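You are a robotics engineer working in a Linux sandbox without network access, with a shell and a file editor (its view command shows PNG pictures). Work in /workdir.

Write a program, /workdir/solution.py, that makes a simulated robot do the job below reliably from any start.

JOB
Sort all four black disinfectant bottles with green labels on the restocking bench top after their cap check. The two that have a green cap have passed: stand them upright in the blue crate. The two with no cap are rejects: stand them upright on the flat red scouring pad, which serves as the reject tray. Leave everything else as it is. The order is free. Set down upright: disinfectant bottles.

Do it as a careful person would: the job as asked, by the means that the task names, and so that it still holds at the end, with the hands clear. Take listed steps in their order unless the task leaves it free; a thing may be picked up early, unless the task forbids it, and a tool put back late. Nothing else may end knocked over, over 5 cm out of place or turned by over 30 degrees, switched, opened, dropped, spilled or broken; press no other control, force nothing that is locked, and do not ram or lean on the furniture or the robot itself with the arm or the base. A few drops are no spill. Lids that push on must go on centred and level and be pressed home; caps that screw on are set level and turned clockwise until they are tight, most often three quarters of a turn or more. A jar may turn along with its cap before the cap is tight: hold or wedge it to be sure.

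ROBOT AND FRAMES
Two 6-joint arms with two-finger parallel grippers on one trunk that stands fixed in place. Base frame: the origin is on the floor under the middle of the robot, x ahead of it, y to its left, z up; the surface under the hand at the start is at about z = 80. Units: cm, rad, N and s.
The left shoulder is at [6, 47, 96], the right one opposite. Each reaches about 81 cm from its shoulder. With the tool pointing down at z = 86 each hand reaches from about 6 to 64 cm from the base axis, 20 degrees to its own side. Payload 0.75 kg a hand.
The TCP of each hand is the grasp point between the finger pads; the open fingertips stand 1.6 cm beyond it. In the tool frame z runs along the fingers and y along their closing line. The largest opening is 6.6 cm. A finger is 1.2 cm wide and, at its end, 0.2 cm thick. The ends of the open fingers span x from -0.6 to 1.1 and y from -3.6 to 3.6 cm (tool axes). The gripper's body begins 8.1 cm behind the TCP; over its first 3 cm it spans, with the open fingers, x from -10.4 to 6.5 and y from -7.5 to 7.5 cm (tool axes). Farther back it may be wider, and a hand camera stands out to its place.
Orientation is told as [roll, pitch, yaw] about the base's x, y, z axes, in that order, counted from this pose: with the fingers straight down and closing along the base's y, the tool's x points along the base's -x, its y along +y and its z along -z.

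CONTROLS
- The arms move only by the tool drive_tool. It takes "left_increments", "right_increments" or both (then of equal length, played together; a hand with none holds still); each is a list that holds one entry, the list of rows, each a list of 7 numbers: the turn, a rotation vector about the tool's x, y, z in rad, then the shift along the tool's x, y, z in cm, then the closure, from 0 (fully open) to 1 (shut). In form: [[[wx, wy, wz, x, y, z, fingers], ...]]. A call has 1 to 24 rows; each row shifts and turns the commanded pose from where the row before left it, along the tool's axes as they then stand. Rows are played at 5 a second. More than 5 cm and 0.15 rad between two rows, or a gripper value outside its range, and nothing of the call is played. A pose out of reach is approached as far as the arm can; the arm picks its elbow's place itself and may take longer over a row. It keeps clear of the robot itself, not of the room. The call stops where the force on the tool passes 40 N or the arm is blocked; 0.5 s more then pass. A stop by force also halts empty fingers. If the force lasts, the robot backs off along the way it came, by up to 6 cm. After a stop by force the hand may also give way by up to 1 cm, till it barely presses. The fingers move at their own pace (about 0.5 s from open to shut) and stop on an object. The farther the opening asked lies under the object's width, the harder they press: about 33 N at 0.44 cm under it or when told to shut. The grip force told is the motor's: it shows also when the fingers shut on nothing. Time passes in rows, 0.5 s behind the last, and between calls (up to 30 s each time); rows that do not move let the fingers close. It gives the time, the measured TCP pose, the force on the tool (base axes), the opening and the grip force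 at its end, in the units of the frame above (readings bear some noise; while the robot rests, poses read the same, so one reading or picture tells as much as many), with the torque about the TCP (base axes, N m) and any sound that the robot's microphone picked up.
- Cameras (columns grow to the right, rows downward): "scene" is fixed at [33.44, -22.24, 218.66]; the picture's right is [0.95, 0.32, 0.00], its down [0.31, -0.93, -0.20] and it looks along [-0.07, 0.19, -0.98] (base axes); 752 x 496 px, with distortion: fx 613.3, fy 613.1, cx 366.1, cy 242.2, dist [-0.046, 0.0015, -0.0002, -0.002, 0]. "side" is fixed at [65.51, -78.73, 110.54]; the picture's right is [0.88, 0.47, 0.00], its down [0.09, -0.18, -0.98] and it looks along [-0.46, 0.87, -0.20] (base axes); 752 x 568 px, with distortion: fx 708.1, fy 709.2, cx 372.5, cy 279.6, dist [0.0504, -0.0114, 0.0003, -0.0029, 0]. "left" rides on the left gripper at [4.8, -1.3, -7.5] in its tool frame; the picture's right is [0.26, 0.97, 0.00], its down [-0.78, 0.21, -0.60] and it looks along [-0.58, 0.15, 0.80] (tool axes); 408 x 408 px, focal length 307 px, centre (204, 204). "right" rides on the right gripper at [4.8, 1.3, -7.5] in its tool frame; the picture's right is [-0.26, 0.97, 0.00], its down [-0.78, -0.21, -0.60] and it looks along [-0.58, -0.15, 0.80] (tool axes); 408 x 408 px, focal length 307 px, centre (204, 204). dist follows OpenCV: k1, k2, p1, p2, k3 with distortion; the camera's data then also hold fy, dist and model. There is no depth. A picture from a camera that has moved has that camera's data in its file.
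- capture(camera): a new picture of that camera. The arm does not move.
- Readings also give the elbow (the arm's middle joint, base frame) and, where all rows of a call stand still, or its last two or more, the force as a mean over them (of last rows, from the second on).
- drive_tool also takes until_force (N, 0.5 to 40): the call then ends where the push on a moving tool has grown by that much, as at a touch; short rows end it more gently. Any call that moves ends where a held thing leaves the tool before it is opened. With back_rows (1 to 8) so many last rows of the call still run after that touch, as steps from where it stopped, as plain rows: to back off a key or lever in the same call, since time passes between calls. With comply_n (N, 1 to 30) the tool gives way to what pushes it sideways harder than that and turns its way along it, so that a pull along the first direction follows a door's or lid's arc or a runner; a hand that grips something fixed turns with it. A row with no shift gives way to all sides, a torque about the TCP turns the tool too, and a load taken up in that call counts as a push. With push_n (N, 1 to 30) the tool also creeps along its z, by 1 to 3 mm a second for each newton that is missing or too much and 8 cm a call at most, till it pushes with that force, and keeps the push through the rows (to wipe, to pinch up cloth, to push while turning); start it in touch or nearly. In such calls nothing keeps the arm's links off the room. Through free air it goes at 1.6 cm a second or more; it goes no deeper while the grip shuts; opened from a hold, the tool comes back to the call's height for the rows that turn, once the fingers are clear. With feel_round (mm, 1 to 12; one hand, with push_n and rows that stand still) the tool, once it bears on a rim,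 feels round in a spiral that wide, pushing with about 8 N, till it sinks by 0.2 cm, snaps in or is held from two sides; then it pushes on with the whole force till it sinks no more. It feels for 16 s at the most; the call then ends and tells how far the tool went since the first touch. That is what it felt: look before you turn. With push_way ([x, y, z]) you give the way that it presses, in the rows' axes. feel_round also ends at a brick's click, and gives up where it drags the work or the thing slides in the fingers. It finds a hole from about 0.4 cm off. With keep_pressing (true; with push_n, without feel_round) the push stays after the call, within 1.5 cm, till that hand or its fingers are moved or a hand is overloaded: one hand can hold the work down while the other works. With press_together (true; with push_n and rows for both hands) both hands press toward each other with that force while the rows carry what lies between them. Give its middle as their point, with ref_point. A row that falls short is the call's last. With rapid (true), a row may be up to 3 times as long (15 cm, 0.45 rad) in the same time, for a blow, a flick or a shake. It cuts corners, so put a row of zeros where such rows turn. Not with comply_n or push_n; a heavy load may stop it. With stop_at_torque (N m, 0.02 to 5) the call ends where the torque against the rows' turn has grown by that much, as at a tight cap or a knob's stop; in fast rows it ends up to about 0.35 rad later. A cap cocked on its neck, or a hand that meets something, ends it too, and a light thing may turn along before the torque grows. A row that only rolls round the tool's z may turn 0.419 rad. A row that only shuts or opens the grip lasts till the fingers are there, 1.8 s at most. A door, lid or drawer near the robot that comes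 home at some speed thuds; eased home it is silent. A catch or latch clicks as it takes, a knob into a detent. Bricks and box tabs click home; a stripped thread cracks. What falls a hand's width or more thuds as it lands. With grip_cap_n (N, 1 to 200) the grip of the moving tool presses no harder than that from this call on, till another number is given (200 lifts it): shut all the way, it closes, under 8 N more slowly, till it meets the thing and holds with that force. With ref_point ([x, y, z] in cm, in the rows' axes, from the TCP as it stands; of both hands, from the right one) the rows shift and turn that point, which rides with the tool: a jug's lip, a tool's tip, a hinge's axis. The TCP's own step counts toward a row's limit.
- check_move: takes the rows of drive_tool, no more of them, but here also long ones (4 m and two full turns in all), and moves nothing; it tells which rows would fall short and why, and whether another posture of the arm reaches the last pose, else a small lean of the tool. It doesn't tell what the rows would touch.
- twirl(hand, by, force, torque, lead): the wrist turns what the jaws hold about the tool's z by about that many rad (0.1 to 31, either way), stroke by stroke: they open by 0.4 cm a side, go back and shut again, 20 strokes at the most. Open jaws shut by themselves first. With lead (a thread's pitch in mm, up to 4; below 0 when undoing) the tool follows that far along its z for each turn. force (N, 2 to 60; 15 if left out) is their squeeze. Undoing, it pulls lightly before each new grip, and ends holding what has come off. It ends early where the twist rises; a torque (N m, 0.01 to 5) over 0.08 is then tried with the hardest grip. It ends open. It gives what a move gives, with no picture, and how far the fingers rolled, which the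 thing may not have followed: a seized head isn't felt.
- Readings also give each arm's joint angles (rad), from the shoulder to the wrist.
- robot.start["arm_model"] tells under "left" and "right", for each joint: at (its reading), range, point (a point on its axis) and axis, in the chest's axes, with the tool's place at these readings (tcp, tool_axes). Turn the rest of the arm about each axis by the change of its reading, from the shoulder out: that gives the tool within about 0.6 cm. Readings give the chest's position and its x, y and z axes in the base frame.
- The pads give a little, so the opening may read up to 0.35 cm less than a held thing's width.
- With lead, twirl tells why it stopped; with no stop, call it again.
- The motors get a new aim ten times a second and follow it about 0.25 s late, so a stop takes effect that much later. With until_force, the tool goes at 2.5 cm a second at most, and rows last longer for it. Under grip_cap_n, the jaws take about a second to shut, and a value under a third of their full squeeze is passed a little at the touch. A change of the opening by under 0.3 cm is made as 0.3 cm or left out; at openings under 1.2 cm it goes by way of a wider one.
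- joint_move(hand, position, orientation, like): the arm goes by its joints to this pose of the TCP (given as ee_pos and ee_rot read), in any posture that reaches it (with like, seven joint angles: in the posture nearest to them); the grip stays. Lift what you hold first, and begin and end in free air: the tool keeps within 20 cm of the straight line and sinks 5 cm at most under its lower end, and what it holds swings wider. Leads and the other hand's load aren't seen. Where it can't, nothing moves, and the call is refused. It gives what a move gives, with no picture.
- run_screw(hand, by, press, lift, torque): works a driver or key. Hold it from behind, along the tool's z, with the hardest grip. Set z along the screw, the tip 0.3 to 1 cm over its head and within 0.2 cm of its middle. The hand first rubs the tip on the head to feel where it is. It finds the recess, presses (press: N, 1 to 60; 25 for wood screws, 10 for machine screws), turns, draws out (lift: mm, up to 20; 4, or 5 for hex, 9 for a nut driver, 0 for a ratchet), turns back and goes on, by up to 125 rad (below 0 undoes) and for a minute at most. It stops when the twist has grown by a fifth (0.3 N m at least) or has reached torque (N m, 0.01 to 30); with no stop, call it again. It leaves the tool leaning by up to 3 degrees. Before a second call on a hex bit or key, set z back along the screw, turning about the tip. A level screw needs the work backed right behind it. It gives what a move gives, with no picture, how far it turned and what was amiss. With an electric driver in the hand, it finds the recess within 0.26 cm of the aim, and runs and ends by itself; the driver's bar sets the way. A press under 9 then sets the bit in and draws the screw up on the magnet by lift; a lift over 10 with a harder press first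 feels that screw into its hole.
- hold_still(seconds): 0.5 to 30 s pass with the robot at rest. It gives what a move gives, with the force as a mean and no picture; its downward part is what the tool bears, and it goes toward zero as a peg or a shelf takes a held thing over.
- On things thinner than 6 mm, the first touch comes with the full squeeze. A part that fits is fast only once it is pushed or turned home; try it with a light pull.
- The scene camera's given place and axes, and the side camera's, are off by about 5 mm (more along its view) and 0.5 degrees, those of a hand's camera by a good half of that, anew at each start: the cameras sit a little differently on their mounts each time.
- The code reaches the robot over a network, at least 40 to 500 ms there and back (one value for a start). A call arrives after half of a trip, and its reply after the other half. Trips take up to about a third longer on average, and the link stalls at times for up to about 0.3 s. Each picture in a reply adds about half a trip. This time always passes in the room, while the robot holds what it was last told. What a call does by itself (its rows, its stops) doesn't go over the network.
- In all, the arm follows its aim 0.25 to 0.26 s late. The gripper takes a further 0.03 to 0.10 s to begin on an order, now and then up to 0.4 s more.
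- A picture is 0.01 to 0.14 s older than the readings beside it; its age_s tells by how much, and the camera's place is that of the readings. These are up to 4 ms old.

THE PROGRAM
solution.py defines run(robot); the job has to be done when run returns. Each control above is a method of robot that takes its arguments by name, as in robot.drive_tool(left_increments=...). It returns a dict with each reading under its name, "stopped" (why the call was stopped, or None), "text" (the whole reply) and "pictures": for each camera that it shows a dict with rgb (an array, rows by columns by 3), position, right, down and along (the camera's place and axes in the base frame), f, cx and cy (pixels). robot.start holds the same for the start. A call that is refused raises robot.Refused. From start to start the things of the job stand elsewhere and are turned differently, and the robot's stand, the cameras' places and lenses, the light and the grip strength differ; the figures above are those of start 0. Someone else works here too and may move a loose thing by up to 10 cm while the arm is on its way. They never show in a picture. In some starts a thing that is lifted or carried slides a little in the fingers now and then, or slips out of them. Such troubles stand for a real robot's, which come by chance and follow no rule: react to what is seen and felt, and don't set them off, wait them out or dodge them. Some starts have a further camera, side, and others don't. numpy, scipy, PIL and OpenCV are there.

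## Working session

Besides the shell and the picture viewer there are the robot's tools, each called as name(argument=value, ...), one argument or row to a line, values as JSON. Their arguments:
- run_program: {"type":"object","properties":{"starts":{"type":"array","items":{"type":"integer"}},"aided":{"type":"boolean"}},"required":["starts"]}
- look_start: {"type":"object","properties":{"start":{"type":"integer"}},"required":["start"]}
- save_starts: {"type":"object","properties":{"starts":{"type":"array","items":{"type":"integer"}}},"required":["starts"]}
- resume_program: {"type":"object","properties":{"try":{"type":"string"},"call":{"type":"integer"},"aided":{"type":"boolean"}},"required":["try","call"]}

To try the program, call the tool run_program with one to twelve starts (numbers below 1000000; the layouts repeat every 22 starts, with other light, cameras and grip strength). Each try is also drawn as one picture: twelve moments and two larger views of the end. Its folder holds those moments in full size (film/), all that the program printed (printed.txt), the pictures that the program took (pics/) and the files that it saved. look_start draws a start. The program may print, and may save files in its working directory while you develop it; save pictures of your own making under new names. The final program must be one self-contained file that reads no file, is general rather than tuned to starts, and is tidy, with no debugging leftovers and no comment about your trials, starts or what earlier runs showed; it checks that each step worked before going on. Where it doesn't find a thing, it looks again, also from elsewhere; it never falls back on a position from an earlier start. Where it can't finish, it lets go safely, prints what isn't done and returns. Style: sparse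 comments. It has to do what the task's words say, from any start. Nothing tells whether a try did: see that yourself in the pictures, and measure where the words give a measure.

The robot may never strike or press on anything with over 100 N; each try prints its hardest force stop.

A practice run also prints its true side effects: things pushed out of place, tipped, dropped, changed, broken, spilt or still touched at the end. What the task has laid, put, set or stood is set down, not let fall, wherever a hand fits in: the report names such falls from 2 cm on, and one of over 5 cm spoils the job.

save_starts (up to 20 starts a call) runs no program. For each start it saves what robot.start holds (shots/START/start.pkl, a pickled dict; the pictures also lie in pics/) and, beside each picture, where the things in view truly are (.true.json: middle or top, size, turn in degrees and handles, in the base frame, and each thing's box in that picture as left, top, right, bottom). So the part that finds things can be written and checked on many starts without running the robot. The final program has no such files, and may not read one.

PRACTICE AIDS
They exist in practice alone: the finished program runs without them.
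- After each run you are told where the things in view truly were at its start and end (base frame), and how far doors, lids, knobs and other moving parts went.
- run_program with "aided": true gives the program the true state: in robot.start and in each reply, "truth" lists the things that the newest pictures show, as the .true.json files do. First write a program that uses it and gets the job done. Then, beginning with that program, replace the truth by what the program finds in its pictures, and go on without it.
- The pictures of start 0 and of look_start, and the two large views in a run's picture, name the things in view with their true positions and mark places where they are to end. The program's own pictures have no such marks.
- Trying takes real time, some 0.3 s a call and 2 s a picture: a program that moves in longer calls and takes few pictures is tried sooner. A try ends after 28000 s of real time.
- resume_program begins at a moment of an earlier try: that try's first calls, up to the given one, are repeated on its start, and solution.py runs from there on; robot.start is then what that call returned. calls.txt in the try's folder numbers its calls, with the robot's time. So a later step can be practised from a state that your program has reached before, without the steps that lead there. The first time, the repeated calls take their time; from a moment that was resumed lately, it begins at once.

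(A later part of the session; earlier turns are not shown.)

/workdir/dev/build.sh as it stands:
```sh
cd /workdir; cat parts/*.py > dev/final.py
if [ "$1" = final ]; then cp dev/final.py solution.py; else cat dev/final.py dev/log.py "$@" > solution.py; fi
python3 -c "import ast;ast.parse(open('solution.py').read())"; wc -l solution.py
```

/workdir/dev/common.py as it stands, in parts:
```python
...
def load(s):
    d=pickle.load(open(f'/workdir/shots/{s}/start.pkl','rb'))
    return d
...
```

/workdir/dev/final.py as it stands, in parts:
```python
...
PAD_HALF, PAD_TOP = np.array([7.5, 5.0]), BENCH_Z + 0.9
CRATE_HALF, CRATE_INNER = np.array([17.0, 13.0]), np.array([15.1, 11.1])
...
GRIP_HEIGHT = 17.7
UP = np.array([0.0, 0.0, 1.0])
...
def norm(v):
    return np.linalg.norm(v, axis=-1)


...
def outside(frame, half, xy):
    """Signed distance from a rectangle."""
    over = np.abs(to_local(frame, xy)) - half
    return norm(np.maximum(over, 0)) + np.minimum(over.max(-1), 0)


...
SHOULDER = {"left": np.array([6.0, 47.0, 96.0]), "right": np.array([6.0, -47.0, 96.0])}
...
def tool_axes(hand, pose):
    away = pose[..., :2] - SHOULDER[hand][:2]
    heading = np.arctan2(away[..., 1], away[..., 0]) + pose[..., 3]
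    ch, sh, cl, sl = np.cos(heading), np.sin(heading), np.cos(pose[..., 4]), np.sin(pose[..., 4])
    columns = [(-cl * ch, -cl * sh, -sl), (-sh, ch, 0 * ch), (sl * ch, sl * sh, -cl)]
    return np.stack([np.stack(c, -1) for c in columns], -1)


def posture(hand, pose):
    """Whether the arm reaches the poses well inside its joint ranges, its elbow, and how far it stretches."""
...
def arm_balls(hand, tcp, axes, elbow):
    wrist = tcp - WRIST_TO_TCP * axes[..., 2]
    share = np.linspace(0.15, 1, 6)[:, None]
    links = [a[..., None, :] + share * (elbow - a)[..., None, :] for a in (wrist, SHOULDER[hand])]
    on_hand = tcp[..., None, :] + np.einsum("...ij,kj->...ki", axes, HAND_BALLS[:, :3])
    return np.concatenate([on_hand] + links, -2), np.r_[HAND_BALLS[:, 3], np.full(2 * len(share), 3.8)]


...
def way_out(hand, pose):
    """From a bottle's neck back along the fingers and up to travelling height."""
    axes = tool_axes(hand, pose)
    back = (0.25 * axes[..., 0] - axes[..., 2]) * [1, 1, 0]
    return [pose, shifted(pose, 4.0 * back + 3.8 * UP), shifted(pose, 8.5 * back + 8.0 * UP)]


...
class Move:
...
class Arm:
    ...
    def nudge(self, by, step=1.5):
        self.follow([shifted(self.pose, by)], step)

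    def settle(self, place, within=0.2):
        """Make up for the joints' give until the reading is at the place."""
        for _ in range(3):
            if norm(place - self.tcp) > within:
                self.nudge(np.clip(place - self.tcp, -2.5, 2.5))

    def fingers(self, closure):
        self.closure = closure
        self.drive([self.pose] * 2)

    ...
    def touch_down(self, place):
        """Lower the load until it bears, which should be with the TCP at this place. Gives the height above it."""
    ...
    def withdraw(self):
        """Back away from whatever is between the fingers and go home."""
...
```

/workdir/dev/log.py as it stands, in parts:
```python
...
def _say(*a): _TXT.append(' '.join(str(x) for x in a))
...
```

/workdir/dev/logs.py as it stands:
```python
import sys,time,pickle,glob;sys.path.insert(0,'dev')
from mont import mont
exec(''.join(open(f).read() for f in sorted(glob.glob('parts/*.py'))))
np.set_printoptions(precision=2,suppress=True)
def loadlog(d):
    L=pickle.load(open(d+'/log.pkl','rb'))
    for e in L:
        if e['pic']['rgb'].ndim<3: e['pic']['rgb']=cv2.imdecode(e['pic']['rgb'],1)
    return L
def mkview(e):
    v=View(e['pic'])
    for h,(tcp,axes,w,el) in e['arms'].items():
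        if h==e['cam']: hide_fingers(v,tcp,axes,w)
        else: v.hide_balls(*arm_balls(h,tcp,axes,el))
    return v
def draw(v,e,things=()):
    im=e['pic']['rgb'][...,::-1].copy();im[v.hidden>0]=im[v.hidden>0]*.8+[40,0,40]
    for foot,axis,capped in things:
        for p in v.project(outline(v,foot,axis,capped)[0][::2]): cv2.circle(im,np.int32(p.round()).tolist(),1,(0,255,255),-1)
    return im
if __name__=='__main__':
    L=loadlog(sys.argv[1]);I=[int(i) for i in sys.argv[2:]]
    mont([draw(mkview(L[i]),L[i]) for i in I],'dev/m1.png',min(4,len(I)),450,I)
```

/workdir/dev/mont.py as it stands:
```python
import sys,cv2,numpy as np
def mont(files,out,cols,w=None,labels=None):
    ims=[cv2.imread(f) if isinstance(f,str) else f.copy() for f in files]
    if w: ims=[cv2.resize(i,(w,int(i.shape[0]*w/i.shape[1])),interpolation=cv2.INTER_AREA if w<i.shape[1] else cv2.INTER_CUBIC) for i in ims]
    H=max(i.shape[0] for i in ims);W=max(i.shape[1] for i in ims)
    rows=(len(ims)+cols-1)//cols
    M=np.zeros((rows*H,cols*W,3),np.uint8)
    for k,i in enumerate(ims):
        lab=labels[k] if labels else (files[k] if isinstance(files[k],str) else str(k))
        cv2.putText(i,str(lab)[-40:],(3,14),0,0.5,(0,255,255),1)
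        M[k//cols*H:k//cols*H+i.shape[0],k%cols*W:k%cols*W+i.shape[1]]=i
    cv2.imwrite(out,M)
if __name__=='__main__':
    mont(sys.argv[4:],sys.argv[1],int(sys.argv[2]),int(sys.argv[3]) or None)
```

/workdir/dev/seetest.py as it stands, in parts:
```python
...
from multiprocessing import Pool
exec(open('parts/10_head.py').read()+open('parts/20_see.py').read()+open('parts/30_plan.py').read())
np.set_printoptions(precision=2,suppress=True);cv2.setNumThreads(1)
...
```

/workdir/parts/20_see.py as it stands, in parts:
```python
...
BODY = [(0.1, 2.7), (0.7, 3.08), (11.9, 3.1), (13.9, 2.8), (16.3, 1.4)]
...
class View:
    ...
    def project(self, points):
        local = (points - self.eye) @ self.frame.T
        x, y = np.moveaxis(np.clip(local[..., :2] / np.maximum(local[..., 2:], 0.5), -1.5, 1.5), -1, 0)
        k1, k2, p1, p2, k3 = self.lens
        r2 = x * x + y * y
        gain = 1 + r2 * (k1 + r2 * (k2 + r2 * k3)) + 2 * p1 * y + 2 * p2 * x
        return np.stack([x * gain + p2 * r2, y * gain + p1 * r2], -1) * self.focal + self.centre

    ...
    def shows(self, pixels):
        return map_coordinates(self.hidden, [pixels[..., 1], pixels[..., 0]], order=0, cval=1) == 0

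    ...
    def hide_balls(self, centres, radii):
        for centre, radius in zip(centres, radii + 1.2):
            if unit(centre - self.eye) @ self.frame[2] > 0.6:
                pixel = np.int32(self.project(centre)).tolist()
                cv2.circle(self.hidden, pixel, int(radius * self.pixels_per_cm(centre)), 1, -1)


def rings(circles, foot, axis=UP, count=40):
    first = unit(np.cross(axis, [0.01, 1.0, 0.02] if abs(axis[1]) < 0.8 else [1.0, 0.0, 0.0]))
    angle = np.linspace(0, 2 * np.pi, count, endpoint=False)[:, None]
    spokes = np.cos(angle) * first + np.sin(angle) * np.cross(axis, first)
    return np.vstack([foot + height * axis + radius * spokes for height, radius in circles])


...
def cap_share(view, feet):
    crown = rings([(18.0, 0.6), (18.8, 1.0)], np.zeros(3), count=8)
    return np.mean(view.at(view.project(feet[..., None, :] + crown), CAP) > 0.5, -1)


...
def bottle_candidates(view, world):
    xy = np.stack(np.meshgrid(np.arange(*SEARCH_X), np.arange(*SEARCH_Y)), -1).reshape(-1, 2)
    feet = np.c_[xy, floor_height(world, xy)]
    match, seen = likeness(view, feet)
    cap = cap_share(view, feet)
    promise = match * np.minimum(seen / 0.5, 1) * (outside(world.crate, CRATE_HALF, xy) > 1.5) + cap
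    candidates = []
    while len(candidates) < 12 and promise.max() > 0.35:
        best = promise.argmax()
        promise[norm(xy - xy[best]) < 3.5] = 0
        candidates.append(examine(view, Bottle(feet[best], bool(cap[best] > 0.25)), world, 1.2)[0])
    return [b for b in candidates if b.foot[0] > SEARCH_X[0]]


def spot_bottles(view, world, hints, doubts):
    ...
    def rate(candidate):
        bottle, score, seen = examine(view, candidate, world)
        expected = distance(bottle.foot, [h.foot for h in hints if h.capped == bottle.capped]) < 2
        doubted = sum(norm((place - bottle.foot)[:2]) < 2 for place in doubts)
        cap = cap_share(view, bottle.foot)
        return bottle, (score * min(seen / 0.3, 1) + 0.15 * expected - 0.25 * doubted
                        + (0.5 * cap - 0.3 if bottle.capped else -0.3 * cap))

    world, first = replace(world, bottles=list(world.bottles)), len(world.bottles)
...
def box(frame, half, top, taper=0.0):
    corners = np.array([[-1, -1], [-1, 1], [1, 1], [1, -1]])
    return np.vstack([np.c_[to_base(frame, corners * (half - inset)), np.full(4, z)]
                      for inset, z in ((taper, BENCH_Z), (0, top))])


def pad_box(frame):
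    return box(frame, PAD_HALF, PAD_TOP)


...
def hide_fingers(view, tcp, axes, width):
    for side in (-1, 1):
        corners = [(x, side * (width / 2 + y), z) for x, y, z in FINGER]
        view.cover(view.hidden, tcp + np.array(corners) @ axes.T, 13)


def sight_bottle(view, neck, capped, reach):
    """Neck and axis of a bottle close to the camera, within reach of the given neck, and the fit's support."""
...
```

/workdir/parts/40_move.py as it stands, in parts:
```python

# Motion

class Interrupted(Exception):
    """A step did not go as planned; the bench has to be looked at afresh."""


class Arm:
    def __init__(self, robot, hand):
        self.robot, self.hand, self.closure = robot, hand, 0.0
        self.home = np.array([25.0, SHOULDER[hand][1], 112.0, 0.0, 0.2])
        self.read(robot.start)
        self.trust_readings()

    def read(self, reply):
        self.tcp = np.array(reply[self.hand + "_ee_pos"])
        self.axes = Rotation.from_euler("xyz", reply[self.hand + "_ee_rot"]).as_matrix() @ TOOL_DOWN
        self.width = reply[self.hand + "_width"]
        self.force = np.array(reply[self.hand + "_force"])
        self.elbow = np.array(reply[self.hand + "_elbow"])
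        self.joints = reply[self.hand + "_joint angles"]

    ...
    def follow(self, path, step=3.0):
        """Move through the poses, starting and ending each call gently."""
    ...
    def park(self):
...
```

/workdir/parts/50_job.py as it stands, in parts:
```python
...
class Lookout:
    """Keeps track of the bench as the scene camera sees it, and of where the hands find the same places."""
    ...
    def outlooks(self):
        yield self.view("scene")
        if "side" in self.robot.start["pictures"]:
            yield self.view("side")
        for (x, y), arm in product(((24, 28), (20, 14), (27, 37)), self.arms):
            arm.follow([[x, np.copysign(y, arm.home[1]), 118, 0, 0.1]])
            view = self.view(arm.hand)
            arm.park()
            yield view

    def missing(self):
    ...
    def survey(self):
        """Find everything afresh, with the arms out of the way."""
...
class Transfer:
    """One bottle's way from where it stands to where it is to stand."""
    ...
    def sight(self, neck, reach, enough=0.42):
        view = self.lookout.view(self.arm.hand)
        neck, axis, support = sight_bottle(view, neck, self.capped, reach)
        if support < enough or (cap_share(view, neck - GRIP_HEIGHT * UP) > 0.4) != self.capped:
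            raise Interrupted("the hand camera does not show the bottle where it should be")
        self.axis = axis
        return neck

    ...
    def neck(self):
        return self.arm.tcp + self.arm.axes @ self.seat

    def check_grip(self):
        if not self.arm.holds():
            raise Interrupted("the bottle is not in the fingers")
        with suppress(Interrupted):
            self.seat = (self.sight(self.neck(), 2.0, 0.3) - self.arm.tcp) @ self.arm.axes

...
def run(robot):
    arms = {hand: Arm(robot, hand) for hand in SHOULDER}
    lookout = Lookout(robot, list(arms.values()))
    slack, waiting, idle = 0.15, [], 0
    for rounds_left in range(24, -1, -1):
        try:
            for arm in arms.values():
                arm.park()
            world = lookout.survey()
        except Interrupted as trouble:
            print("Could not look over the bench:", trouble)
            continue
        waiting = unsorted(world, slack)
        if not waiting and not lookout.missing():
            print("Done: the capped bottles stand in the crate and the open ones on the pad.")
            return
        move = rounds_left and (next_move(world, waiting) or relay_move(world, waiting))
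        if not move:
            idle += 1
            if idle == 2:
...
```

```bash
cd /workdir && python3 - <<'EOF'
s=open('parts/20_see.py').read()
s=s.replace('''    promise = match * np.minimum(seen / 0.5, 1) * (outside(world.crate, CRATE_HALF, xy) > 1.5) + cap
''','''    promise = match * np.minimum(seen / 0.5, 1) * np.maximum(outside(world.crate, CRATE_HALF, xy) > 1.5, 2 * cap)
''').replace('while len(candidates) < 12','while len(candidates) < 16')
s=s.replace('''        return bottle, (score * min(seen / 0.3, 1) + 0.15 * expected - 0.25 * doubted
                        + (0.5 * cap - 0.3 if bottle.capped else -0.3 * cap))
''','''        score *= min(seen / 0.3, 1) * (1.7 * cap if bottle.capped else 1 - cap)
        return bottle, score * 1.7 ** expected * 0.55 ** doubted
''')
open('parts/20_see.py','w').write(s)
m=open('parts/40_move.py').read()
m=m.replace('''        self.home = np.array([25.0, SHOULDER[hand][1], 112.0, 0.0, 0.2])
''','''        mirror = [1, np.sign(SHOULDER[hand][1]), 1, 1, 1]
        self.homes, self.vantages = HOMES * mirror, VANTAGES * mirror
        self.home = self.homes[0]
''').replace('''# Motion

''','''# Motion

HOMES = np.array([[25, 47, 112, 0, 0.2], [17, 36, 108, 0, 0.1], [17, 57, 110, 0, 0.1], [13, 31, 110, 0, 0.1]])
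VANTAGES = np.array([[24, 28, 118, 0, 0.1], [20, 14, 118, 0, 0.1], [27, 37, 118, 0, 0.1]])


''')
open('parts/40_move.py','w').write(m)
j=open('parts/50_job.py').read()
j=j.replace('''        for (x, y), arm in product(((24, 28), (20, 14), (27, 37)), self.arms):
            arm.follow([[x, np.copysign(y, arm.home[1]), 118, 0, 0.1]])
            view = self.view(arm.hand)
            arm.park()
            yield view
''','''        for index, arm in product(range(len(VANTAGES)), self.arms):
            arm.follow([arm.vantages[index]])
            views = self.view("scene"), self.view(arm.hand)
            arm.park()
            yield from views

    def step_aside(self):
        """Send the arms to where they hide least from the scene camera; tells whether one had to move."""
        view, moved = View(self.robot.start["pictures"]["scene"]), False
        points = np.vstack([pad_box(self.seen.pad), box(self.seen.pad, PAD_HALF, PAD_TOP + GRIP_HEIGHT, -2)]
                           + [rings(BODY[1:3], b.foot, count=3) for b in self.seen.bottles])

        def hidden(hand, pose):
            view.hidden[:] = 0
            view.hide_balls(*arm_balls(hand, pose[:3], tool_axes(hand, pose), posture(hand, pose)[1]))
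            return np.sum(~view.shows(view.project(points)))

        for arm in self.arms:
            best = min([arm.home, *arm.homes], key=lambda pose: hidden(arm.hand, pose))
            moved |= best is not arm.home
            arm.home = best
            arm.park()
        return moved
''')
j=j.replace('''            world = lookout.survey()
''','''            world = lookout.survey()
            if lookout.step_aside():
                world = lookout.survey()
''')
open('parts/50_job.py','w').write(j)
EOF
sh dev/build.sh
cat > dev/score.py <<'EOF'
import sys,glob,os
print(os.listdir(sorted(glob.glob('runs/006*'))[0]))
EOF
python3 dev/score.py; head -c 600 runs/006_start47/printed.txt; head -3 runs/006_start47/calls.txt | cut -c1-200
```

```text
1120 solution.py
['film', 'calls.txt', 'solution.py', 'trace.txt', 'printed.txt', 'pics', 'log.pkl', 'film.png']
Looking again: the hand camera does not show the bottle where it should be
Looking again: the two cameras disagree on the bottle's place
Looking again: the hand camera does not show the bottle where it should be
Looking again: the two cameras disagree on the bottle's place
Looking again: the hand camera does not show the bottle where it should be
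Looking again: the hand camera does not show the bottle where it should be
Looking again: the hand camera does not show the bottle where it should be
Looking again: the hand camera does not show the bottle where it should be
Looking again: the hand ca1 3.2 s drive_tool
2 4.0 s joint_move
3 8.7 s drive_tool
```

run_program(
  starts=[49,54,47,60],
  aided=true,
)

```text
start 49: the program ran to its end; ended at 702 s after 526 calls; force stops 0; side effects: none; picture: runs/007_start49/film.png
truly, at the start (base frame, cm): pine disinfectant bottle middle [33.5, 16.0, 89.3], turned 67.0 degrees; crate top [63.5, 24.0, 81.2], turned -163.0 degrees; pine disinfectant bottle middle [33.2, -2.4, 89.3], turned -135.0 degrees; pine disinfectant bottle middle [31.9, -19.3, 89.3], turned -10.0 degrees; scouring pad middle [52.9, -11.3, 80.5], turned 61.0 degrees; pine disinfectant bottle middle [47.3, -27.5, 89.3], turned 132.0 degrees; pine disinfectant cap middle [33.5, 16.0, 97.9], turned 67.0 degrees; pine disinfectant cap middle [33.2, -2.4, 97.9], turned -135.0 degrees; plastic crate middle [63.5, 24.0, 86.0], turned -163.0 degrees
truly, at the end (base frame, cm): pine disinfectant bottle middle [57.0, 27.6, 90.5], turned 94.0 degrees; crate top [63.5, 24.0, 81.2], turned -163.0 degrees; pine disinfectant bottle middle [55.8, 17.8, 90.5], turned -104.0 degrees; pine disinfectant bottle middle [49.5, -14.6, 90.1], turned -26.0 degrees; scouring pad middle [52.9, -11.3, 80.4], turned 61.0 degrees; pine disinfectant bottle middle [55.4, -8.9, 90.1], turned 144.0 degrees; bathroom cleaner cap middle [55.0, -65.0, 104.0], turned -95.0 degrees; pine disinfectant cap middle [57.0, 27.6, 99.1], turned 94.0 degrees; bathroom cleaner bottle middle [55.0, -65.0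, 92.1], turned -95.0 degrees; pine disinfectant cap middle [55.8, 17.8, 99.1], turned -104.0 degrees; toilet cleaner cap middle [56.4, -77.2, 101.1], turned -85.0 degrees
truly, parts that move: kitchen scale tare button slides from 0 (shut) to 2 (open) mm: -0 at the start, -0 to -0 on the way, -0 at the end; print key slides from 0 (shut) to 4 (open) mm: -0 at the start, -0 to -0 on the way, -0 at the end; clear key slides from 0 (shut) to 4 (open) mm: -0 at the start, -0 to -0 on the way, -0 at the end; checker power switch turns from 8 (shut) to -8 (open) degrees: -8 at the start, -8 to -8 on the way, -8 at the end; floor soap pump slides from 0 (shut) to 30 (open) mm: -0 at the start, -0 to -0 on the way, -0 at the end
Looking again: stopped in row 9 (right hand): the held thing left the tool; the commanded pose is now the measured one
Looking again: stopped in row 3 (right hand): the held thing left the tool; the commanded pose is now the measured one
Looking again: stopped in row 9 (right hand): the held thing left the tool; the commanded pose is now the measured one
Looking again: stopped in row 1 (right hand): the held thing left the tool; the commanded pose is now the measured one
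Looking again: stopped in row 9 (right hand): the held thing left the tool; the commanded pose is now the measured one
Looking again: the two cameras disagree on the bottle's place
Done: the capped bottles stand in the crate and the open ones on the pad.

start 54: the program ran to its end; ended at 224 s after 161 calls; force stops 0; side effects: none; picture: runs/007_start54/film.png
truly, at the start (base frame, cm): pine disinfectant bottle middle [32.8, 10.2, 89.3], turned -45.0 degrees; crate top [57.9, 7.3, 81.2], turned 91.0 degrees; pine disinfectant bottle middle [39.5, -2.2, 89.3], turned -75.0 degrees; pine disinfectant bottle middle [34.8, -19.3, 89.3], turned -104.0 degrees; scouring pad middle [61.8, -37.1, 80.5], turned -82.0 degrees; pine disinfectant bottle middle [49.9, -25.4, 89.3], turned -180.0 degrees; pine disinfectant cap middle [32.8, 10.2, 97.9], turned -45.0 degrees; pine disinfectant cap middle [39.5, -2.2, 97.9], turned -75.0 degrees; plastic crate middle [57.9, 7.3, 86.0], turned 91.0 degrees
truly, at the end (base frame, cm): pine disinfectant bottle middle [53.5, 1.9, 90.5], turned -35.0 degrees; crate top [57.9, 7.3, 81.2], turned 91.0 degrees; pine disinfectant bottle middle [52.9, 16.3, 90.5], turned -50.0 degrees; pine disinfectant bottle middle [61.2, -40.1, 90.1], turned -141.0 degrees; scouring pad middle [61.8, -37.1, 80.4], turned -82.0 degrees; pine disinfectant bottle middle [61.6, -32.9, 90.1], turned 166.0 degrees; bathroom cleaner cap middle [60.0, -65.0, 104.0], turned -95.0 degrees; pine disinfectant cap middle [52.9, 16.3, 99.1], turned -50.0 degrees
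truly, parts that move: kitchen scale tare button slides from 0 (shut) to 2 (open) mm: -0 at the start, -0 to -0 on the way, -0 at the end; print key slides from 0 (shut) to 4 (open) mm: -0 at the start, -0 to -0 on the way, -0 at the end; clear key slides from 0 (shut) to 4 (open) mm: -0 at the start, -0 to -0 on the way, -0 at the end; checker power switch turns from 8 (shut) to -8 (open) degrees: -8 at the start, -8 to -8 on the way, -8 at the end; label printer lid turns from 0 (shut) to 105 (open) degrees: -0 at the start, -0 to -0 on the way, -0 at the end; floor soap pump slides from 0 (shut) to 30 (open) mm: -0 at the start, -0 to -0 on the way, -0 at the end
Done: the capped bottles stand in the crate and the open ones on the pad.

start 47: the program ran to its end; ended at 227 s after 154 calls; force stops 0; side effects: none; picture: runs/007_start47/film.png
truly, at the start (base frame, cm): pine disinfectant bottle middle [30.6, 27.3, 89.3], turned 108.0 degrees; crate top [54.4, 27.0, 81.2], turned 82.0 degrees; pine disinfectant bottle middle [27.8, 16.3, 89.3], turned 13.0 degrees; pine disinfectant bottle middle [33.9, 0.3, 89.3], turned -94.0 degrees; scouring pad middle [63.4, -7.3, 80.5], turned -169.0 degrees; pine disinfectant bottle middle [31.6, -24.9, 89.3], turned -100.0 degrees; pine disinfectant cap middle [30.6, 27.3, 97.9], turned 108.0 degrees; pine disinfectant cap middle [27.8, 16.3, 97.9], turned 13.0 degrees; plastic crate middle [54.4, 27.0, 86.0], turned 82.0 degrees
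truly, at the end (base frame, cm): pine disinfectant bottle middle [52.8, 21.2, 90.5], turned 117.0 degrees; crate top [54.4, 27.0, 81.2], turned 82.0 degrees; pine disinfectant bottle middle [55.2, 32.0, 90.5], turned 50.0 degrees; pine disinfectant bottle middle [66.7, -4.3, 90.0], turned -122.0 degrees; scouring pad middle [63.4, -7.3, 80.4], turned -169.0 degrees; pine disinfectant bottle middle [60.0, -8.0, 90.0], turned -108.0 degrees; pine disinfectant cap middle [55.2, 32.0, 99.1], turned 50.0 degrees; bathroom cleaner cap middle [55.0, -60.0, 104.0], turned -95.0 degrees; pine disinfectant cap middle [52.8, 21.2, 99.1], turned 117.0 degrees; toilet cleaner cap middle [56.4, -72.2, 101.1], turned -85.0 degrees; bathroom cleaner bottle middle [55.0, -60.0, 92.1], turned -95.0 degrees; plastic crate middle [54.4, 27.0, 86.0], turned 82.0 degrees
truly, parts that move: kitchen scale tare button slides from 0 (shut) to 2 (open) mm: -0 at the start, -0 to -0 on the way, -0 at the end; floor soap pump slides from 0 (shut) to 30 (open) mm: -0 at the start, -0 to -0 on the way, -0 at the end; print key slides from 0 (shut) to 4 (open) mm: -0 at the start, -0 to -0 on the way, -0 at the end; clear key slides from 0 (shut) to 4 (open) mm: -0 at the start, -0 to -0 on the way, -0 at the end; checker power switch turns from 8 (shut) to -8 (open) degrees: -8 at the start, -8 to -8 on the way, -8 at the end
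Done: the capped bottles stand in the crate and the open ones on the pad.

start 60: the program ran to its end; ended at 224 s after 160 calls; force stops 0; side effects: none; picture: runs/007_start60/film.png
truly, at the start (base frame, cm): pine disinfectant bottle middle [44.0, 5.4, 89.3], turned 13.0 degrees; crate top [59.2, 29.9, 81.2], turned 157.0 degrees; pine disinfectant bottle middle [29.2, -9.5, 89.3], turned 176.0 degrees; pine disinfectant bottle middle [38.0, -14.3, 89.3], turned 57.0 degrees; scouring pad middle [54.7, -7.2, 80.5], turned 9.0 degrees; pine disinfectant bottle middle [40.0, -27.9, 89.3], turned 16.0 degrees; pine disinfectant cap middle [29.2, -9.5, 97.9], turned 176.0 degrees; pine disinfectant cap middle [44.0, 5.4, 97.9], turned 13.0 degrees; plastic crate middle [59.2, 29.9, 86.0], turned 157.0 degrees
truly, at the end (base frame, cm): pine disinfectant bottle middle [53.6, 32.9, 90.5], turned 46.0 degrees; crate top [59.2, 29.9, 81.2], turned 157.0 degrees; pine disinfectant bottle middle [60.9, 24.0, 90.5], turned -139.0 degrees; pine disinfectant bottle middle [51.1, -9.1, 90.1], turned 48.0 degrees; scouring pad middle [54.7, -7.2, 80.4], turned 9.0 degrees; pine disinfectant bottle middle [58.3, -6.0, 90.1], turned 22.0 degrees; bathroom cleaner cap middle [55.0, -60.0, 104.0], turned -95.0 degrees; pine disinfectant cap middle [53.6, 32.9, 99.1], turned 46.0 degrees; bathroom cleaner bottle middle [55.0, -60.0, 92.1], turned -95.0 degrees; toilet cleaner cap middle [56.4, -72.2, 101.1], turned -85.0 degrees; pine disinfectant cap middle [60.9, 24.0, 99.1], turned -139.0 degrees
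truly, parts that move: print key slides from 0 (shut) to 4 (open) mm: -0 at the start, -0 to -0 on the way, -0 at the end; kitchen scale tare button slides from 0 (shut) to 2 (open) mm: -0 at the start, -0 to -0 on the way, -0 at the end; clear key slides from 0 (shut) to 4 (open) mm: -0 at the start, -0 to -0 on the way, -0 at the end; checker power switch turns from 8 (shut) to -8 (open) degrees: -8 at the start, -8 to -8 on the way, -8 at the end; floor soap pump slides from 0 (shut) to 30 (open) mm: -0 at the start, -0 to -0 on the way, -0 at the end
Looking again: the two cameras disagree on the bottle's place
Done: the capped bottles stand in the crate and the open ones on the pad.
```

```bash
cd /workdir && grep -v -E "glance" runs/007_start49/trace.txt | sed -E 's/ +/ /g; s/^survey.*local/survey/; s/moved \[[^]]*\]//; s/the commanded.*//' | awk '/sight/ && /w 6/ {last=$0; next} /tie/ {print last} {print}' | cut -c1-130 | head -120
```

```text
survey []
move right [ 47.08 -27.6 97.7 0. 0.61] [55.4 -8.38 98.6 0. 0.61]
 sight 4 [ 47.91 -27.24 97.83]  tool [ 0.23 -0.14 -0.17] axis [-0.9 0.3] w 6.6
 tie [ 47.08 -27.6 80. ] [0.83 0.36]
 sight 5 [ 47.42 -27.38 100.83]  tool [ 0.54 -0.06 -0.33] axis [-0.1 1.2] w 2.26
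 carried [ 48.11 -26.99 102.2 ] neck [ 47.42 -27.38 100.83] F [ 1.7 -1.2 -14.7]
 sight 7 [ 56.28 -8.41 102.8 ]  tool [ 0.48 -0.16 -0.31] axis [-0.1 -0.5] w 2.26
 carried [ 56.1 -8.08 103.1 ] neck [ 56.28 -8.41 102.8 ] F [-23.5 -19.8 -13. ]
 down [-0. 0.03 -0.08] F [20.4 15.3 7.9]
 sight 9 [55.9 -8.46 98.75]  tool [ 0.79 -0.09 -0.65] axis [-1.1 -0.3] w 6.6
 tie [55.29 -8.95 80.9 ] [0.61 0.49]
survey [array([ 3.33, -1.01])]
move right [ 32.47 -18.91 97.7 0. 0.26] [ 50.78 -13.85 98.6 0. 0.26]
 sight 14 [ 32.14 -18.57 97.41]  tool [ 0.1 -0.13 -0.02] axis [-1.1 -0.6] w 6.6
 tie [ 31.79 -19.28 80. ] [0.35 0.71]
 sight 15 [ 31.41 -19.35 100.38]  tool [ 1.22 -0.13 0.61] axis [-2.9 -1.6] w 2.01
 carried [ 32.12 -18.41 102.2 ] neck [ 31.41 -19.35 100.38] F [ 2. -0.4 -13.2]
 down [ 0.39 0.35 -0.03] F [ 7.6 8.2 16.8]
 sight 17 [ 32.76 -18. 97.46]  tool [ 0.62 -0.28 0.62] axis [-1.2 -0.4] w 6.6
 tie [ 32.4 -18.83 80. ] [0.36 0.83]
survey [array([ 3.33, -1.05])]
move right [ 32.8 -18.1 97.7 0. 0.26] [ 50.73 -13.79 98.6 0. 0.26]
 sight 22 [ 32.73 -18.12 97.43]  tool [ 0.12 -0.12 -0.01] axis [-1. -1.1] w 6.6
 tie [ 32.4 -18.83 80. ] [0.32 0.7 ]
 sight 23 [ 32.19 -18.8 100.43]  tool [ 1.03 -0.14 0.65] axis [-2.1 -3.3] w 2.29
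 carried [ 32.72 -17.96 102.2 ] neck [ 32.19 -18.8 100.43] F [ 0.8 0.2 -13.4]
 down [0.28 0.3 0.03] F [ 7. 8.2 15.9]
 sight 25 [ 33.29 -17.27 97.49]  tool [0.05 0.25 0.86] axis [-1.3 -1. ] w 6.57
 tie [ 33. -18.06 80. ] [0.29 0.78]
survey [array([ 3.35, -1.06])]
move right [ 33.36 -17.32 97.7 0. 0.26] [ 50.72 -13.8 98.6 0. 0.26]
 sight 30 [ 33.41 -17.28 97.39]  tool [ 0.15 -0.14 -0.1 ] axis [-0.5 -0.4] w 6.57
 tie [ 33. -18.06 80. ] [0.4 0.78]
 sight 31 [ 32.74 -17.9 99.03]  tool [ 1.41 -0.02 1.82] axis [-2.6 -1.6] w 2.08
 carried [ 33.42 -17.06 102.2 ] neck [ 32.74 -17.9 99.03] F [ 0.7 -0.2 -12.3]
 down [0.21 0.3 0.07] F [ 6.8 9.2 13.1]
 sight 33 [ 33.86 -16.59 97.42]  tool [0.81 0.02 1.98] axis [-0.9 -0.8] w 6.6
 tie [ 33.48 -17.38 80. ] [0.38 0.78]
survey [array([ 3.3 , -1.05])]
move right [ 33.85 -16.63 97.7 0. 0.26] [ 50.75 -13.74 98.6 0. 0.26]
 sight 38 [ 33.83 -16.6 97.4 ]  tool [ 0.1 -0.12 -0.03] axis [-0.9 -0.3] w 6.6
 tie [ 33.48 -17.38 80. ] [0.35 0.78]
 !! carry_to stopped in row 9 (right hand): the held thing left the tool; 
survey [array([ 3.36, -1.05])]
move right [ 34.09 -16.54 97.7 0. 0.26] [ 50.71 -13.78 98.6 0. 0.26]
 sight 43 [ 34.17 -16.63 97.4 ]  tool [ 0.12 -0.15 -0.26] axis [-0.3 -0.4] w 6.57
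 tie [ 33.72 -17.29 80. ] [0.45 0.66]
 sight 44 [ 33.37 -17.49 100.56]  tool [ 1.33 -0.1 0.34] axis [-2.3 -1.3] w 1.92
 carried [ 34.19 -16.4 102.2 ] neck [ 33.37 -17.49 100.56] F [ -0.6 -0.7 -12.6]
 !! touch_down stopped in row 3 (right hand): the held thing left the tool; 
survey [array([ 3.22, -1.04])]
move right [ 35. -15.69 97.7 0. 0.26] [ 50.61 -13.7 98.6 0. 0.26]
 sight 50 [ 34.99 -15.72 97.43]  tool [ 0.1 -0.03 -0.25] axis [-0.7 -0.5] w 6.57
 tie [ 34.6 -16.41 80. ] [0.39 0.69]
 sight 51 [ 34.41 -16.62 100.65]  tool [ 1.2 -0.14 0.44] axis [-1.1 -1.3] w 2.05
 carried [ 35.08 -15.58 102.2 ] neck [ 34.41 -16.62 100.65] F [ -1.7 -4.2 -12.1]
 down [0.26 0.3 0.02] F [ 8.7 9. 15.8]
 sight 53 [ 35.3 -15.1 97.39]  tool [ 0.97 -0.05 0.5 ] axis [-1.1 -0.2] w 6.57
 tie [ 34.9 -15.85 80. ] [0.4 0.75]
survey [array([ 3.27, -1.05])]
move right [ 35.31 -15.13 97.7 0. 0.26] [ 50.59 -13.74 98.6 0. 0.26]
 sight 58 [ 35.29 -15.16 97.41]  tool [ 0.14 -0.2 -0.07] axis [-0.3 -0.4] w 6.57
 tie [ 34.9 -15.85 80. ] [0.39 0.69]
 !! carry_to stopped in row 9 (right hand): the held thing left the tool; 
survey [array([ 3.25, -1.07])]
move right [ 34.99 -15.6 97.7 0. 0.26] [ 50.6 -13.73 98.6 0. 0.26]
 sight 63 [ 35.02 -15.47 97.39]  tool [ 0.09 0.07 -0.1 ] axis [-0.4 0.4] w 6.6
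 tie [ 34.59 -16.32 80. ] [0.43 0.85]
 sight 64 [ 34.43 -16.48 100.29]  tool [ 1.26 -0.14 0.6 ] axis [-2.2 -1.7] w 1.89
 carried [ 35.14 -15.43 102.2 ] neck [ 34.43 -16.48 100.29] F [ -1.5 -2.5 -12.9]
 down [0.25 0.35 0.07] F [ 8.9 10.6 17.2]
 sight 66 [ 35.55 -14.5 97.42]  tool [ 0.47 -0.19 0.81] axis [-0.9 -0. ] w 6.6
 tie [ 35.17 -15.21 80. ] [0.38 0.71]
survey [array([ 3.38, -1.06])]
move right [ 35.57 -14.49 97.7 0. 0.26] [ 50.71 -13.81 98.6 0. 0.26]
 sight 71 [ 35.54 -14.46 97.38]  tool [-0.08 -0.14 0.03] axis [-0.6 0.2] w 6.6
 tie [ 35.17 -15.21 80. ] [0.38 0.76]
 sight 72 [ 36.2 -14.35 97.65]  tool [ 0.13 -0.52 3.71] axis [-1. -1.1] w 2.05
 carried [ 35.38 -14.43 102.2 ] neck [ 36.2 -14.35 97.65] F [-0.5 -1. -8. ]
 !! touch_down stopped in row 1 (right hand): the held thing left the tool; 
survey [array([ 3.37, -1.07])]
move right [ 35.45 -14.71 97.7 0. 0.26] [ 50.71 -13.81 98.6 0. 0.26]
 sight 78 [ 35.47 -14.73 97.4 ]  tool [ 0.05 -0.08 -0.26] axis [-0.4 0.2] w 6.6
 tie [ 35.05 -15.43 80. ] [0.42 0.71]
 sight 79 [ 34.76 -15.59 100.48]  tool [ 1.2 -0.15 0.36] axis [-1. -1.5] w 2.01
 carried [ 35.49 -14.59 102.2 ] neck [ 34.76 -15.59 100.48] F [ -0.9 -2.2 -12. ]
 down [0.19 0.22 0.09] F [ 7.3 6.1 11.4]
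 sight 81 [ 35.69 -14.14 97.38]  tool [ 0.92 -0.06 0.49] axis [-1.3 -0.3] w 6.6
 tie [ 35.35 -14.9 80. ] [0.33 0.76]
survey [array([ 3.34, -1.06])]
move right [ 35.74 -14.17 97.7 0. 0.26] [ 50.72 -13.77 98.6 0. 0.26]
 sight 86 [ 35.71 -14.08 97.37]  tool [ 0.13 -0.13 -0.14] axis [-0.7 0.1] w 6.6
 tie [ 35.35 -14.9 80. ] [0.36 0.81]
 sight 87 [ 35.09 -14.93 100.49]  tool [ 1.21 -0.14 0.36] axis [-1.1 -1.3] w 2.01
 carried [ 35.72 -13.88 102.2 ] neck [ 35.09 -14.93 100.49] F [ -0.9 -3.3 -12.8]
 down [0.42 0.26 0.06] F [10.2 11.3 15.6]
 sight 89 [ 36.34 -13.79 97.39]  tool [ 0.99 -0.14 0.39] axis [-1.3 -0.5] w 6.6
 tie [ 35.9 -14.54 80. ] [0.44 0.74]
survey [array([ 3.29, -1.08])]
move right [ 36.3 -13.8 97.7 0. 0.26] [ 50.58 -13.77 98.6 0. 0.26]
 sight 94 [ 36.32 -13.79 97.38]  tool [ 0.14 -0.11 -0.12] axis [-0.4 0.2] w 6.6
 tie [ 35.9 -14.54 80. ] [0.42 0.75]
 sight 95 [ 35.51 -14.57 100.54]  tool [ 1.2 -0.03 0.36] axis [-2.1 -0.8] w 2.01
 carried [ 36.34 -13.59 102.2 ] neck [ 35.51 -14.57 100.54] F [ -3. -3.5 -12.1]
 down [0.31 0.36 0.09] F [11.1 9.9 17. ]
 sight 97 [ 36.69 -13.22 97.36]  tool [ 0.97 -0.11 0.46] axis [-1.3 -0.5] w 6.6
 tie [ 36.25 -13.96 80. ] [0.44 0.74]
survey [array([ 3.32, -1.07])]
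move right [ 36.67 -13.23 97.7 0. 0.26] [ 50.74 -13.76 98.6 0. 0.26]
 sight 102 [ 36.61 -13.26 97.43]  tool [ 0.03 -0.1 -0.42] axis [-0.4 -0.3] w 6.6
 tie [ 36.25 -13.96 80. ] [0.36 0.7 ]
 !! carry_to stopped in row 9 (right hand): the held thing left the tool; 
survey [array([ 3.27, -1.04])]
move right [ 36.99 -13.02 97.7 0. 0.26] [ 50.57 -13.74 98.6 0. 0.26]
 sight 107 [ 36.97 -13.18 97.43]  tool [ 0.03 -0.08 -0.38] axis [-0.4 -0.4] w 6.6
 tie [ 36.58 -13.74 80. ] [0.39 0.56]
 sight 108 [ 36.31 -13.99 100.55]  tool [ 1.15 -0.13 0.54] axis [-2.6 -2.4] w 2.01
 carried [ 36.99 -13.03 102.2 ] neck [ 36.31 -13.99 100.55] F [ -4.6 -5.6 -12.5]
 down [ 0.27 0.34 -0.01] F [10. 9.5 16.7]
 sight 110 [ 37.24 -12.65 97.45]  tool [ 0.66 -0.02 0.59] axis [-1.2 -0.1] w 6.57
```

```bash
cd /workdir && cat > dev/t.py <<'EOF'
import sys;sys.path.insert(0,'dev')
from logs import *
L=loadlog('runs/007_start49');I=[14,15,4,5,86,87,71,72]
mont([L[i]['pic']['rgb'][...,::-1] for i in I],'dev/m1.png',4,408,I)
R=[]
for f in sorted(glob.glob('runs/00[45]*/log.pkl')):
    log=pickle.load(open(f,'rb'));cur={}
    for e in log:
        if e['cam'] in SHOULDER and e['tag'] in ('at','shut','lift'):
            tcp,axes,w,_=e['arms'][e['cam']];v=View(e['pic']);hide_fingers(v,tcp,axes,w)
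            capped=bool(cap_share(v,tcp-17.7*UP)>.4);n,a,s=sight_bottle(v,tcp,capped,2);cur[e['tag']]=((n-tcp)@axes,w)
            if e['tag']=='lift' and not capped: R.append((round(np.degrees(np.arccos(-axes[2,2]))),f[14:-8],*[f"{cur[k][0][[0,2]].round(1)} w{cur[k][1]:.1f}" for k in ('at','shut','lift')]))
for r in sorted(R): print(*r)
EOF
python3 dev/t.py | sed 's/  */ /g; s/ w6.6//'; python3 -c "
import pickle;d=pickle.load(open('/workdir/shots/0/start.pkl','rb'));print([k for k in d])"
```

```text
12 0 [-0.2 0. ] [-0.2 0.4] w2.7 [-0.1 0.2] w2.7
12 1 [-0.2 0.3] [-0.3 0.1] w2.7 [-0.1 0.1] w2.7
12 4 [-0.4 0.2] [-0.5 0.3] w3.0 [-0.4 0.4] w2.8
12 4 [-0.8 0.3] [-0.9 0.3] w3.0 [-0.9 0.5] w2.8
12 5 [-0.3 -0. ] [-0.3 -0.1] w3.1 [-0.1 0.2] w2.7
12 6 [ 0.1 -0.7] [-0. -0.4] w2.9 [0.7 1.8] w2.5
12 7 [-0.4 -0.4] [-0.4 -0.2] w2.9 [-0.4 -0.1] w2.7
12 8 [-0.2 -0. ] [-0.2 0. ] w3.0 [-0.1 0.3] w2.7
12 8 [-0.5 0.2] [-0.5 0.3] w2.8 [-0.4 0.4] w2.7
13 0 [-0.4 0.2] [-0.4 0.1] w2.9 [-0.4 0.4] w2.7
13 10 [-0.4 0.7] [-0.4 0.7] w2.7 [-0.3 0.7] w2.7
13 7 [-0.5 -0.3] [-0.5 -0.2] w2.9 [-0.4 -0.2] w2.8
17 10 [-0.8 0.7] [-0.7 0.6] w2.8 [-0.7 0.7] w2.7
17 6 [-0.2 -0.4] [-0.3 -0.2] w2.8 [-0.3 -0.2] w2.7
21 2 [0.2 0.8] [0.3 0.8] w2.7 [0.4 0.8] w2.7
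21 2 [0.4 0.8] [0.3 0.8] w2.7 [0.4 0.7] w2.7
23 1 [-0.3 0.4] [-0.2 0.3] w2.8 [-0.2 0.4] w2.7
27 18 [0.3 0.1] [0.3 0.2] w3.1 [0.6 0.4] w2.7
27 5 [-0.5 -0.4] [-0.7 0.2] w2.9 [-0.6 0.2] w2.9
31 0 [ 0.1 -0.2] [ 0.3 -0.2] w2.6 [ 0.6 -0.3] w2.4
32 0 [-0.3 -0.2] [ 0.2 -0.1] w2.7 [ 0.3 -0.2] w2.7
32 3 [-0.4 -0.1] [-0.4 -0.1] w3.1 [-0.1 0.2] w2.7
37 3 [-0.4 -0.1] [-0.5 -0.2] w3.3 [-0.1 0.1] w2.7
38 9 [0.1 0.2] [0.2 0.1] w2.8 [0.3 0.1] w2.7
41 18 [ 0.4 -0.1] [ 0.6 -0.1] w2.6 [0.9 0. ] w2.4
41 2 [0.4 1. ] [0.5 0.8] w2.5 [1.2 1.4] w2.4
41 9 [-0.3 0.5] [-0.2 0.3] w2.8 [-0. 0.2] w2.8
51 13 [ 0.1 -0.3] [ 0.3 -0.4] w2.5 [ 0.2 -0.3] w2.5
55 13 [ 0.1 -0.3] w6.5 [ 0.2 -0.4] w2.5 [ 0.3 -0.6] w2.5
56 3 [-0.9 -0. ] [-0.3 -0.3] w2.9 [-0.3 -0.3] w2.8
60 3 [-0.5 0.2] [-0.3 0. ] w2.7 [-0.1 -0.1] w2.7
61 13 [-0.1 -0.4] [ 0.1 -0.4] w2.5 [-0.1 -0.3] w2.5
67 13 [0.2 0.6] [ 0.8 -0.2] w2.6 [0.4 0.2] w2.6
['stopped', 'text', 'time', 'left_ee_pos', 'left_ee_rot', 'left_force', 'left_ft_torque', 'left_width', 'left_gripper_force', 'left_joint angles', 'left_elbow', 'right_ee_pos', 'right_ee_rot', 'right_force', 'right_ft_torque', 'right_width', 'right_gripper_force', 'right_joint angles', 'right_elbow', 'chest position', 'chest axes', 'pictures', 'arm_model']
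```

View /workdir/dev/m1.png

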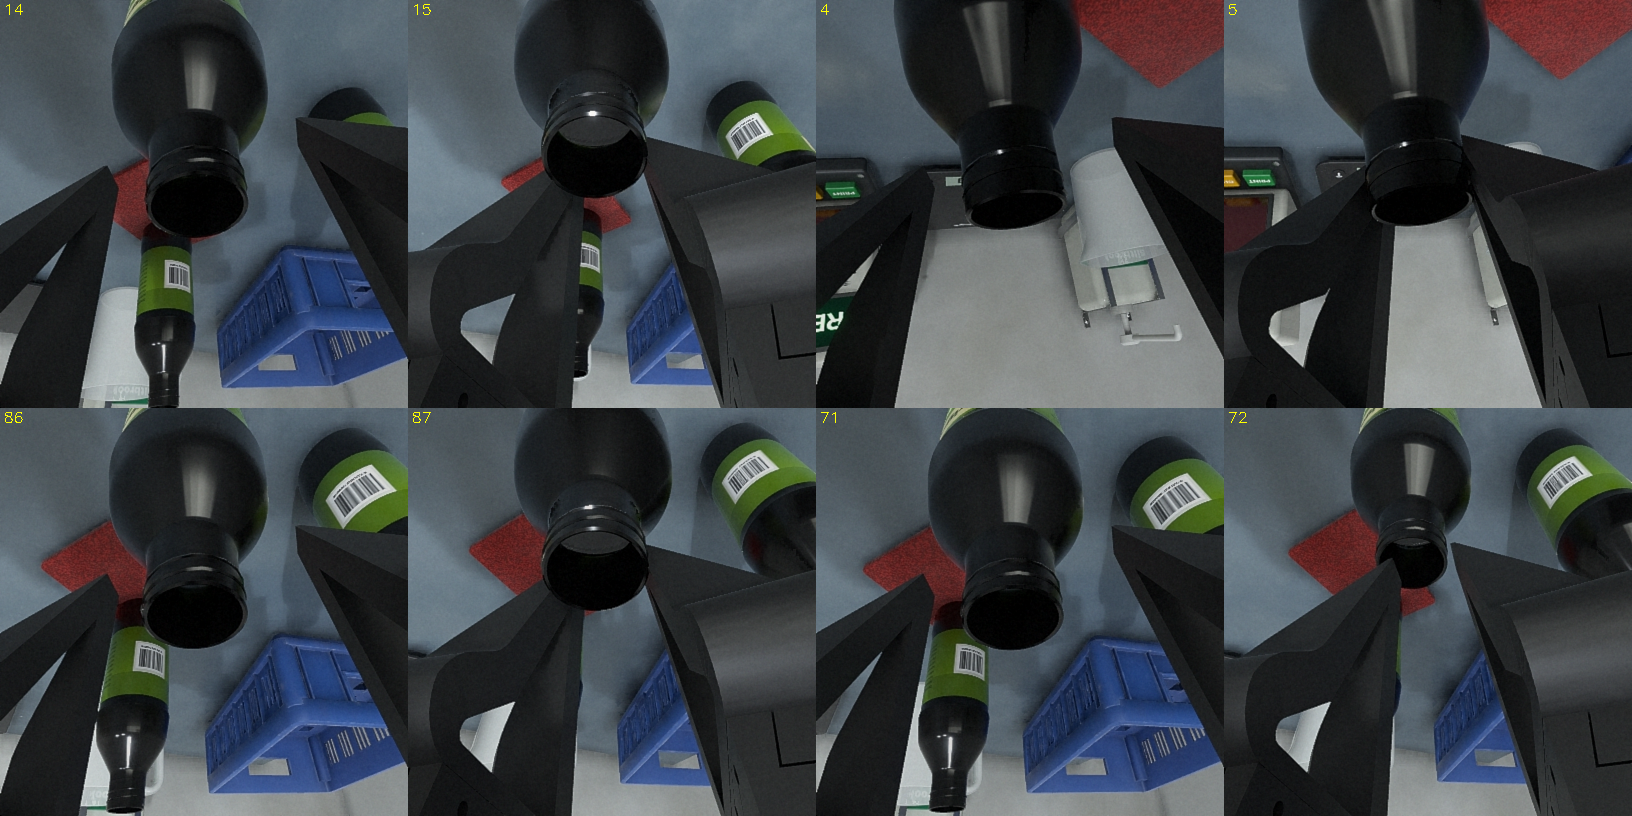

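```bash
cd /workdir && cat > dev/exp1.py <<'EOF'

def _run(robot):
    arms = {hand: Arm(robot, hand) for hand in SHOULDER}
    lookout = Lookout(robot, list(arms.values()))
    for a in arms.values(): a.park()
    arm=arms['right']
    for lean in (15,40):
      w=lookout.survey()
      b=min((b for b in w.bottles if not b.capped),key=lambda b:abs(norm((b.foot-SHOULDER['right'])[:2])-46))
      pick=np.r_[b.foot+GRIP_HEIGHT*UP,0,np.radians(lean)]
      t=Transfer(lookout,arm,Move('right',b,pick,pick,0))
      grip,near,far=way_out('right',pick);arm.follow([far]);neck=t.sight(grip[:3],3.5)
      for x,dz in [(0.3,0),(-1.5,0),(0,0),(-1.2,0),(-.3,0),(-.9,0),(-.6,0),(-.6,.5),(-.6,-.5)]:
        try:
            arm.nudge(neck+(near-grip)[:3]-arm.tcp);neck=t.sight(neck,3.)
            for _ in range(2):
                aim=neck-x*arm.axes[:,0]+dz*UP
                arm.nudge(aim-arm.tcp,1.);arm.settle(aim,.15);neck=t.sight(neck,1.5)
            s0=(neck-arm.tcp)@arm.axes;at=arm.tcp.copy();t.seat=s0;n0=neck
            arm.fingers(1.);t.check_grip();s1=t.seat;w1=arm.width
            arm.nudge(6*UP,1.2);t.check_grip();s2=t.seat;w2=arm.width
            _say('EXP',lean,x,dz,s0[[0,2]].round(1),s1[[0,2]].round(1),w1,s2[[0,2]].round(1),w2)
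            arm.touch_down(n0+arm.tcp-t.neck());arm.fingers(0.)
        except Interrupted as e:
            _say('EXP',lean,x,dz,'lost');arm.nudge(3*UP);arm.fingers(0.)
      arm.withdraw()
EOF
sh dev/build.sh dev/exp1.py
```

```text
1146 solution.py
```

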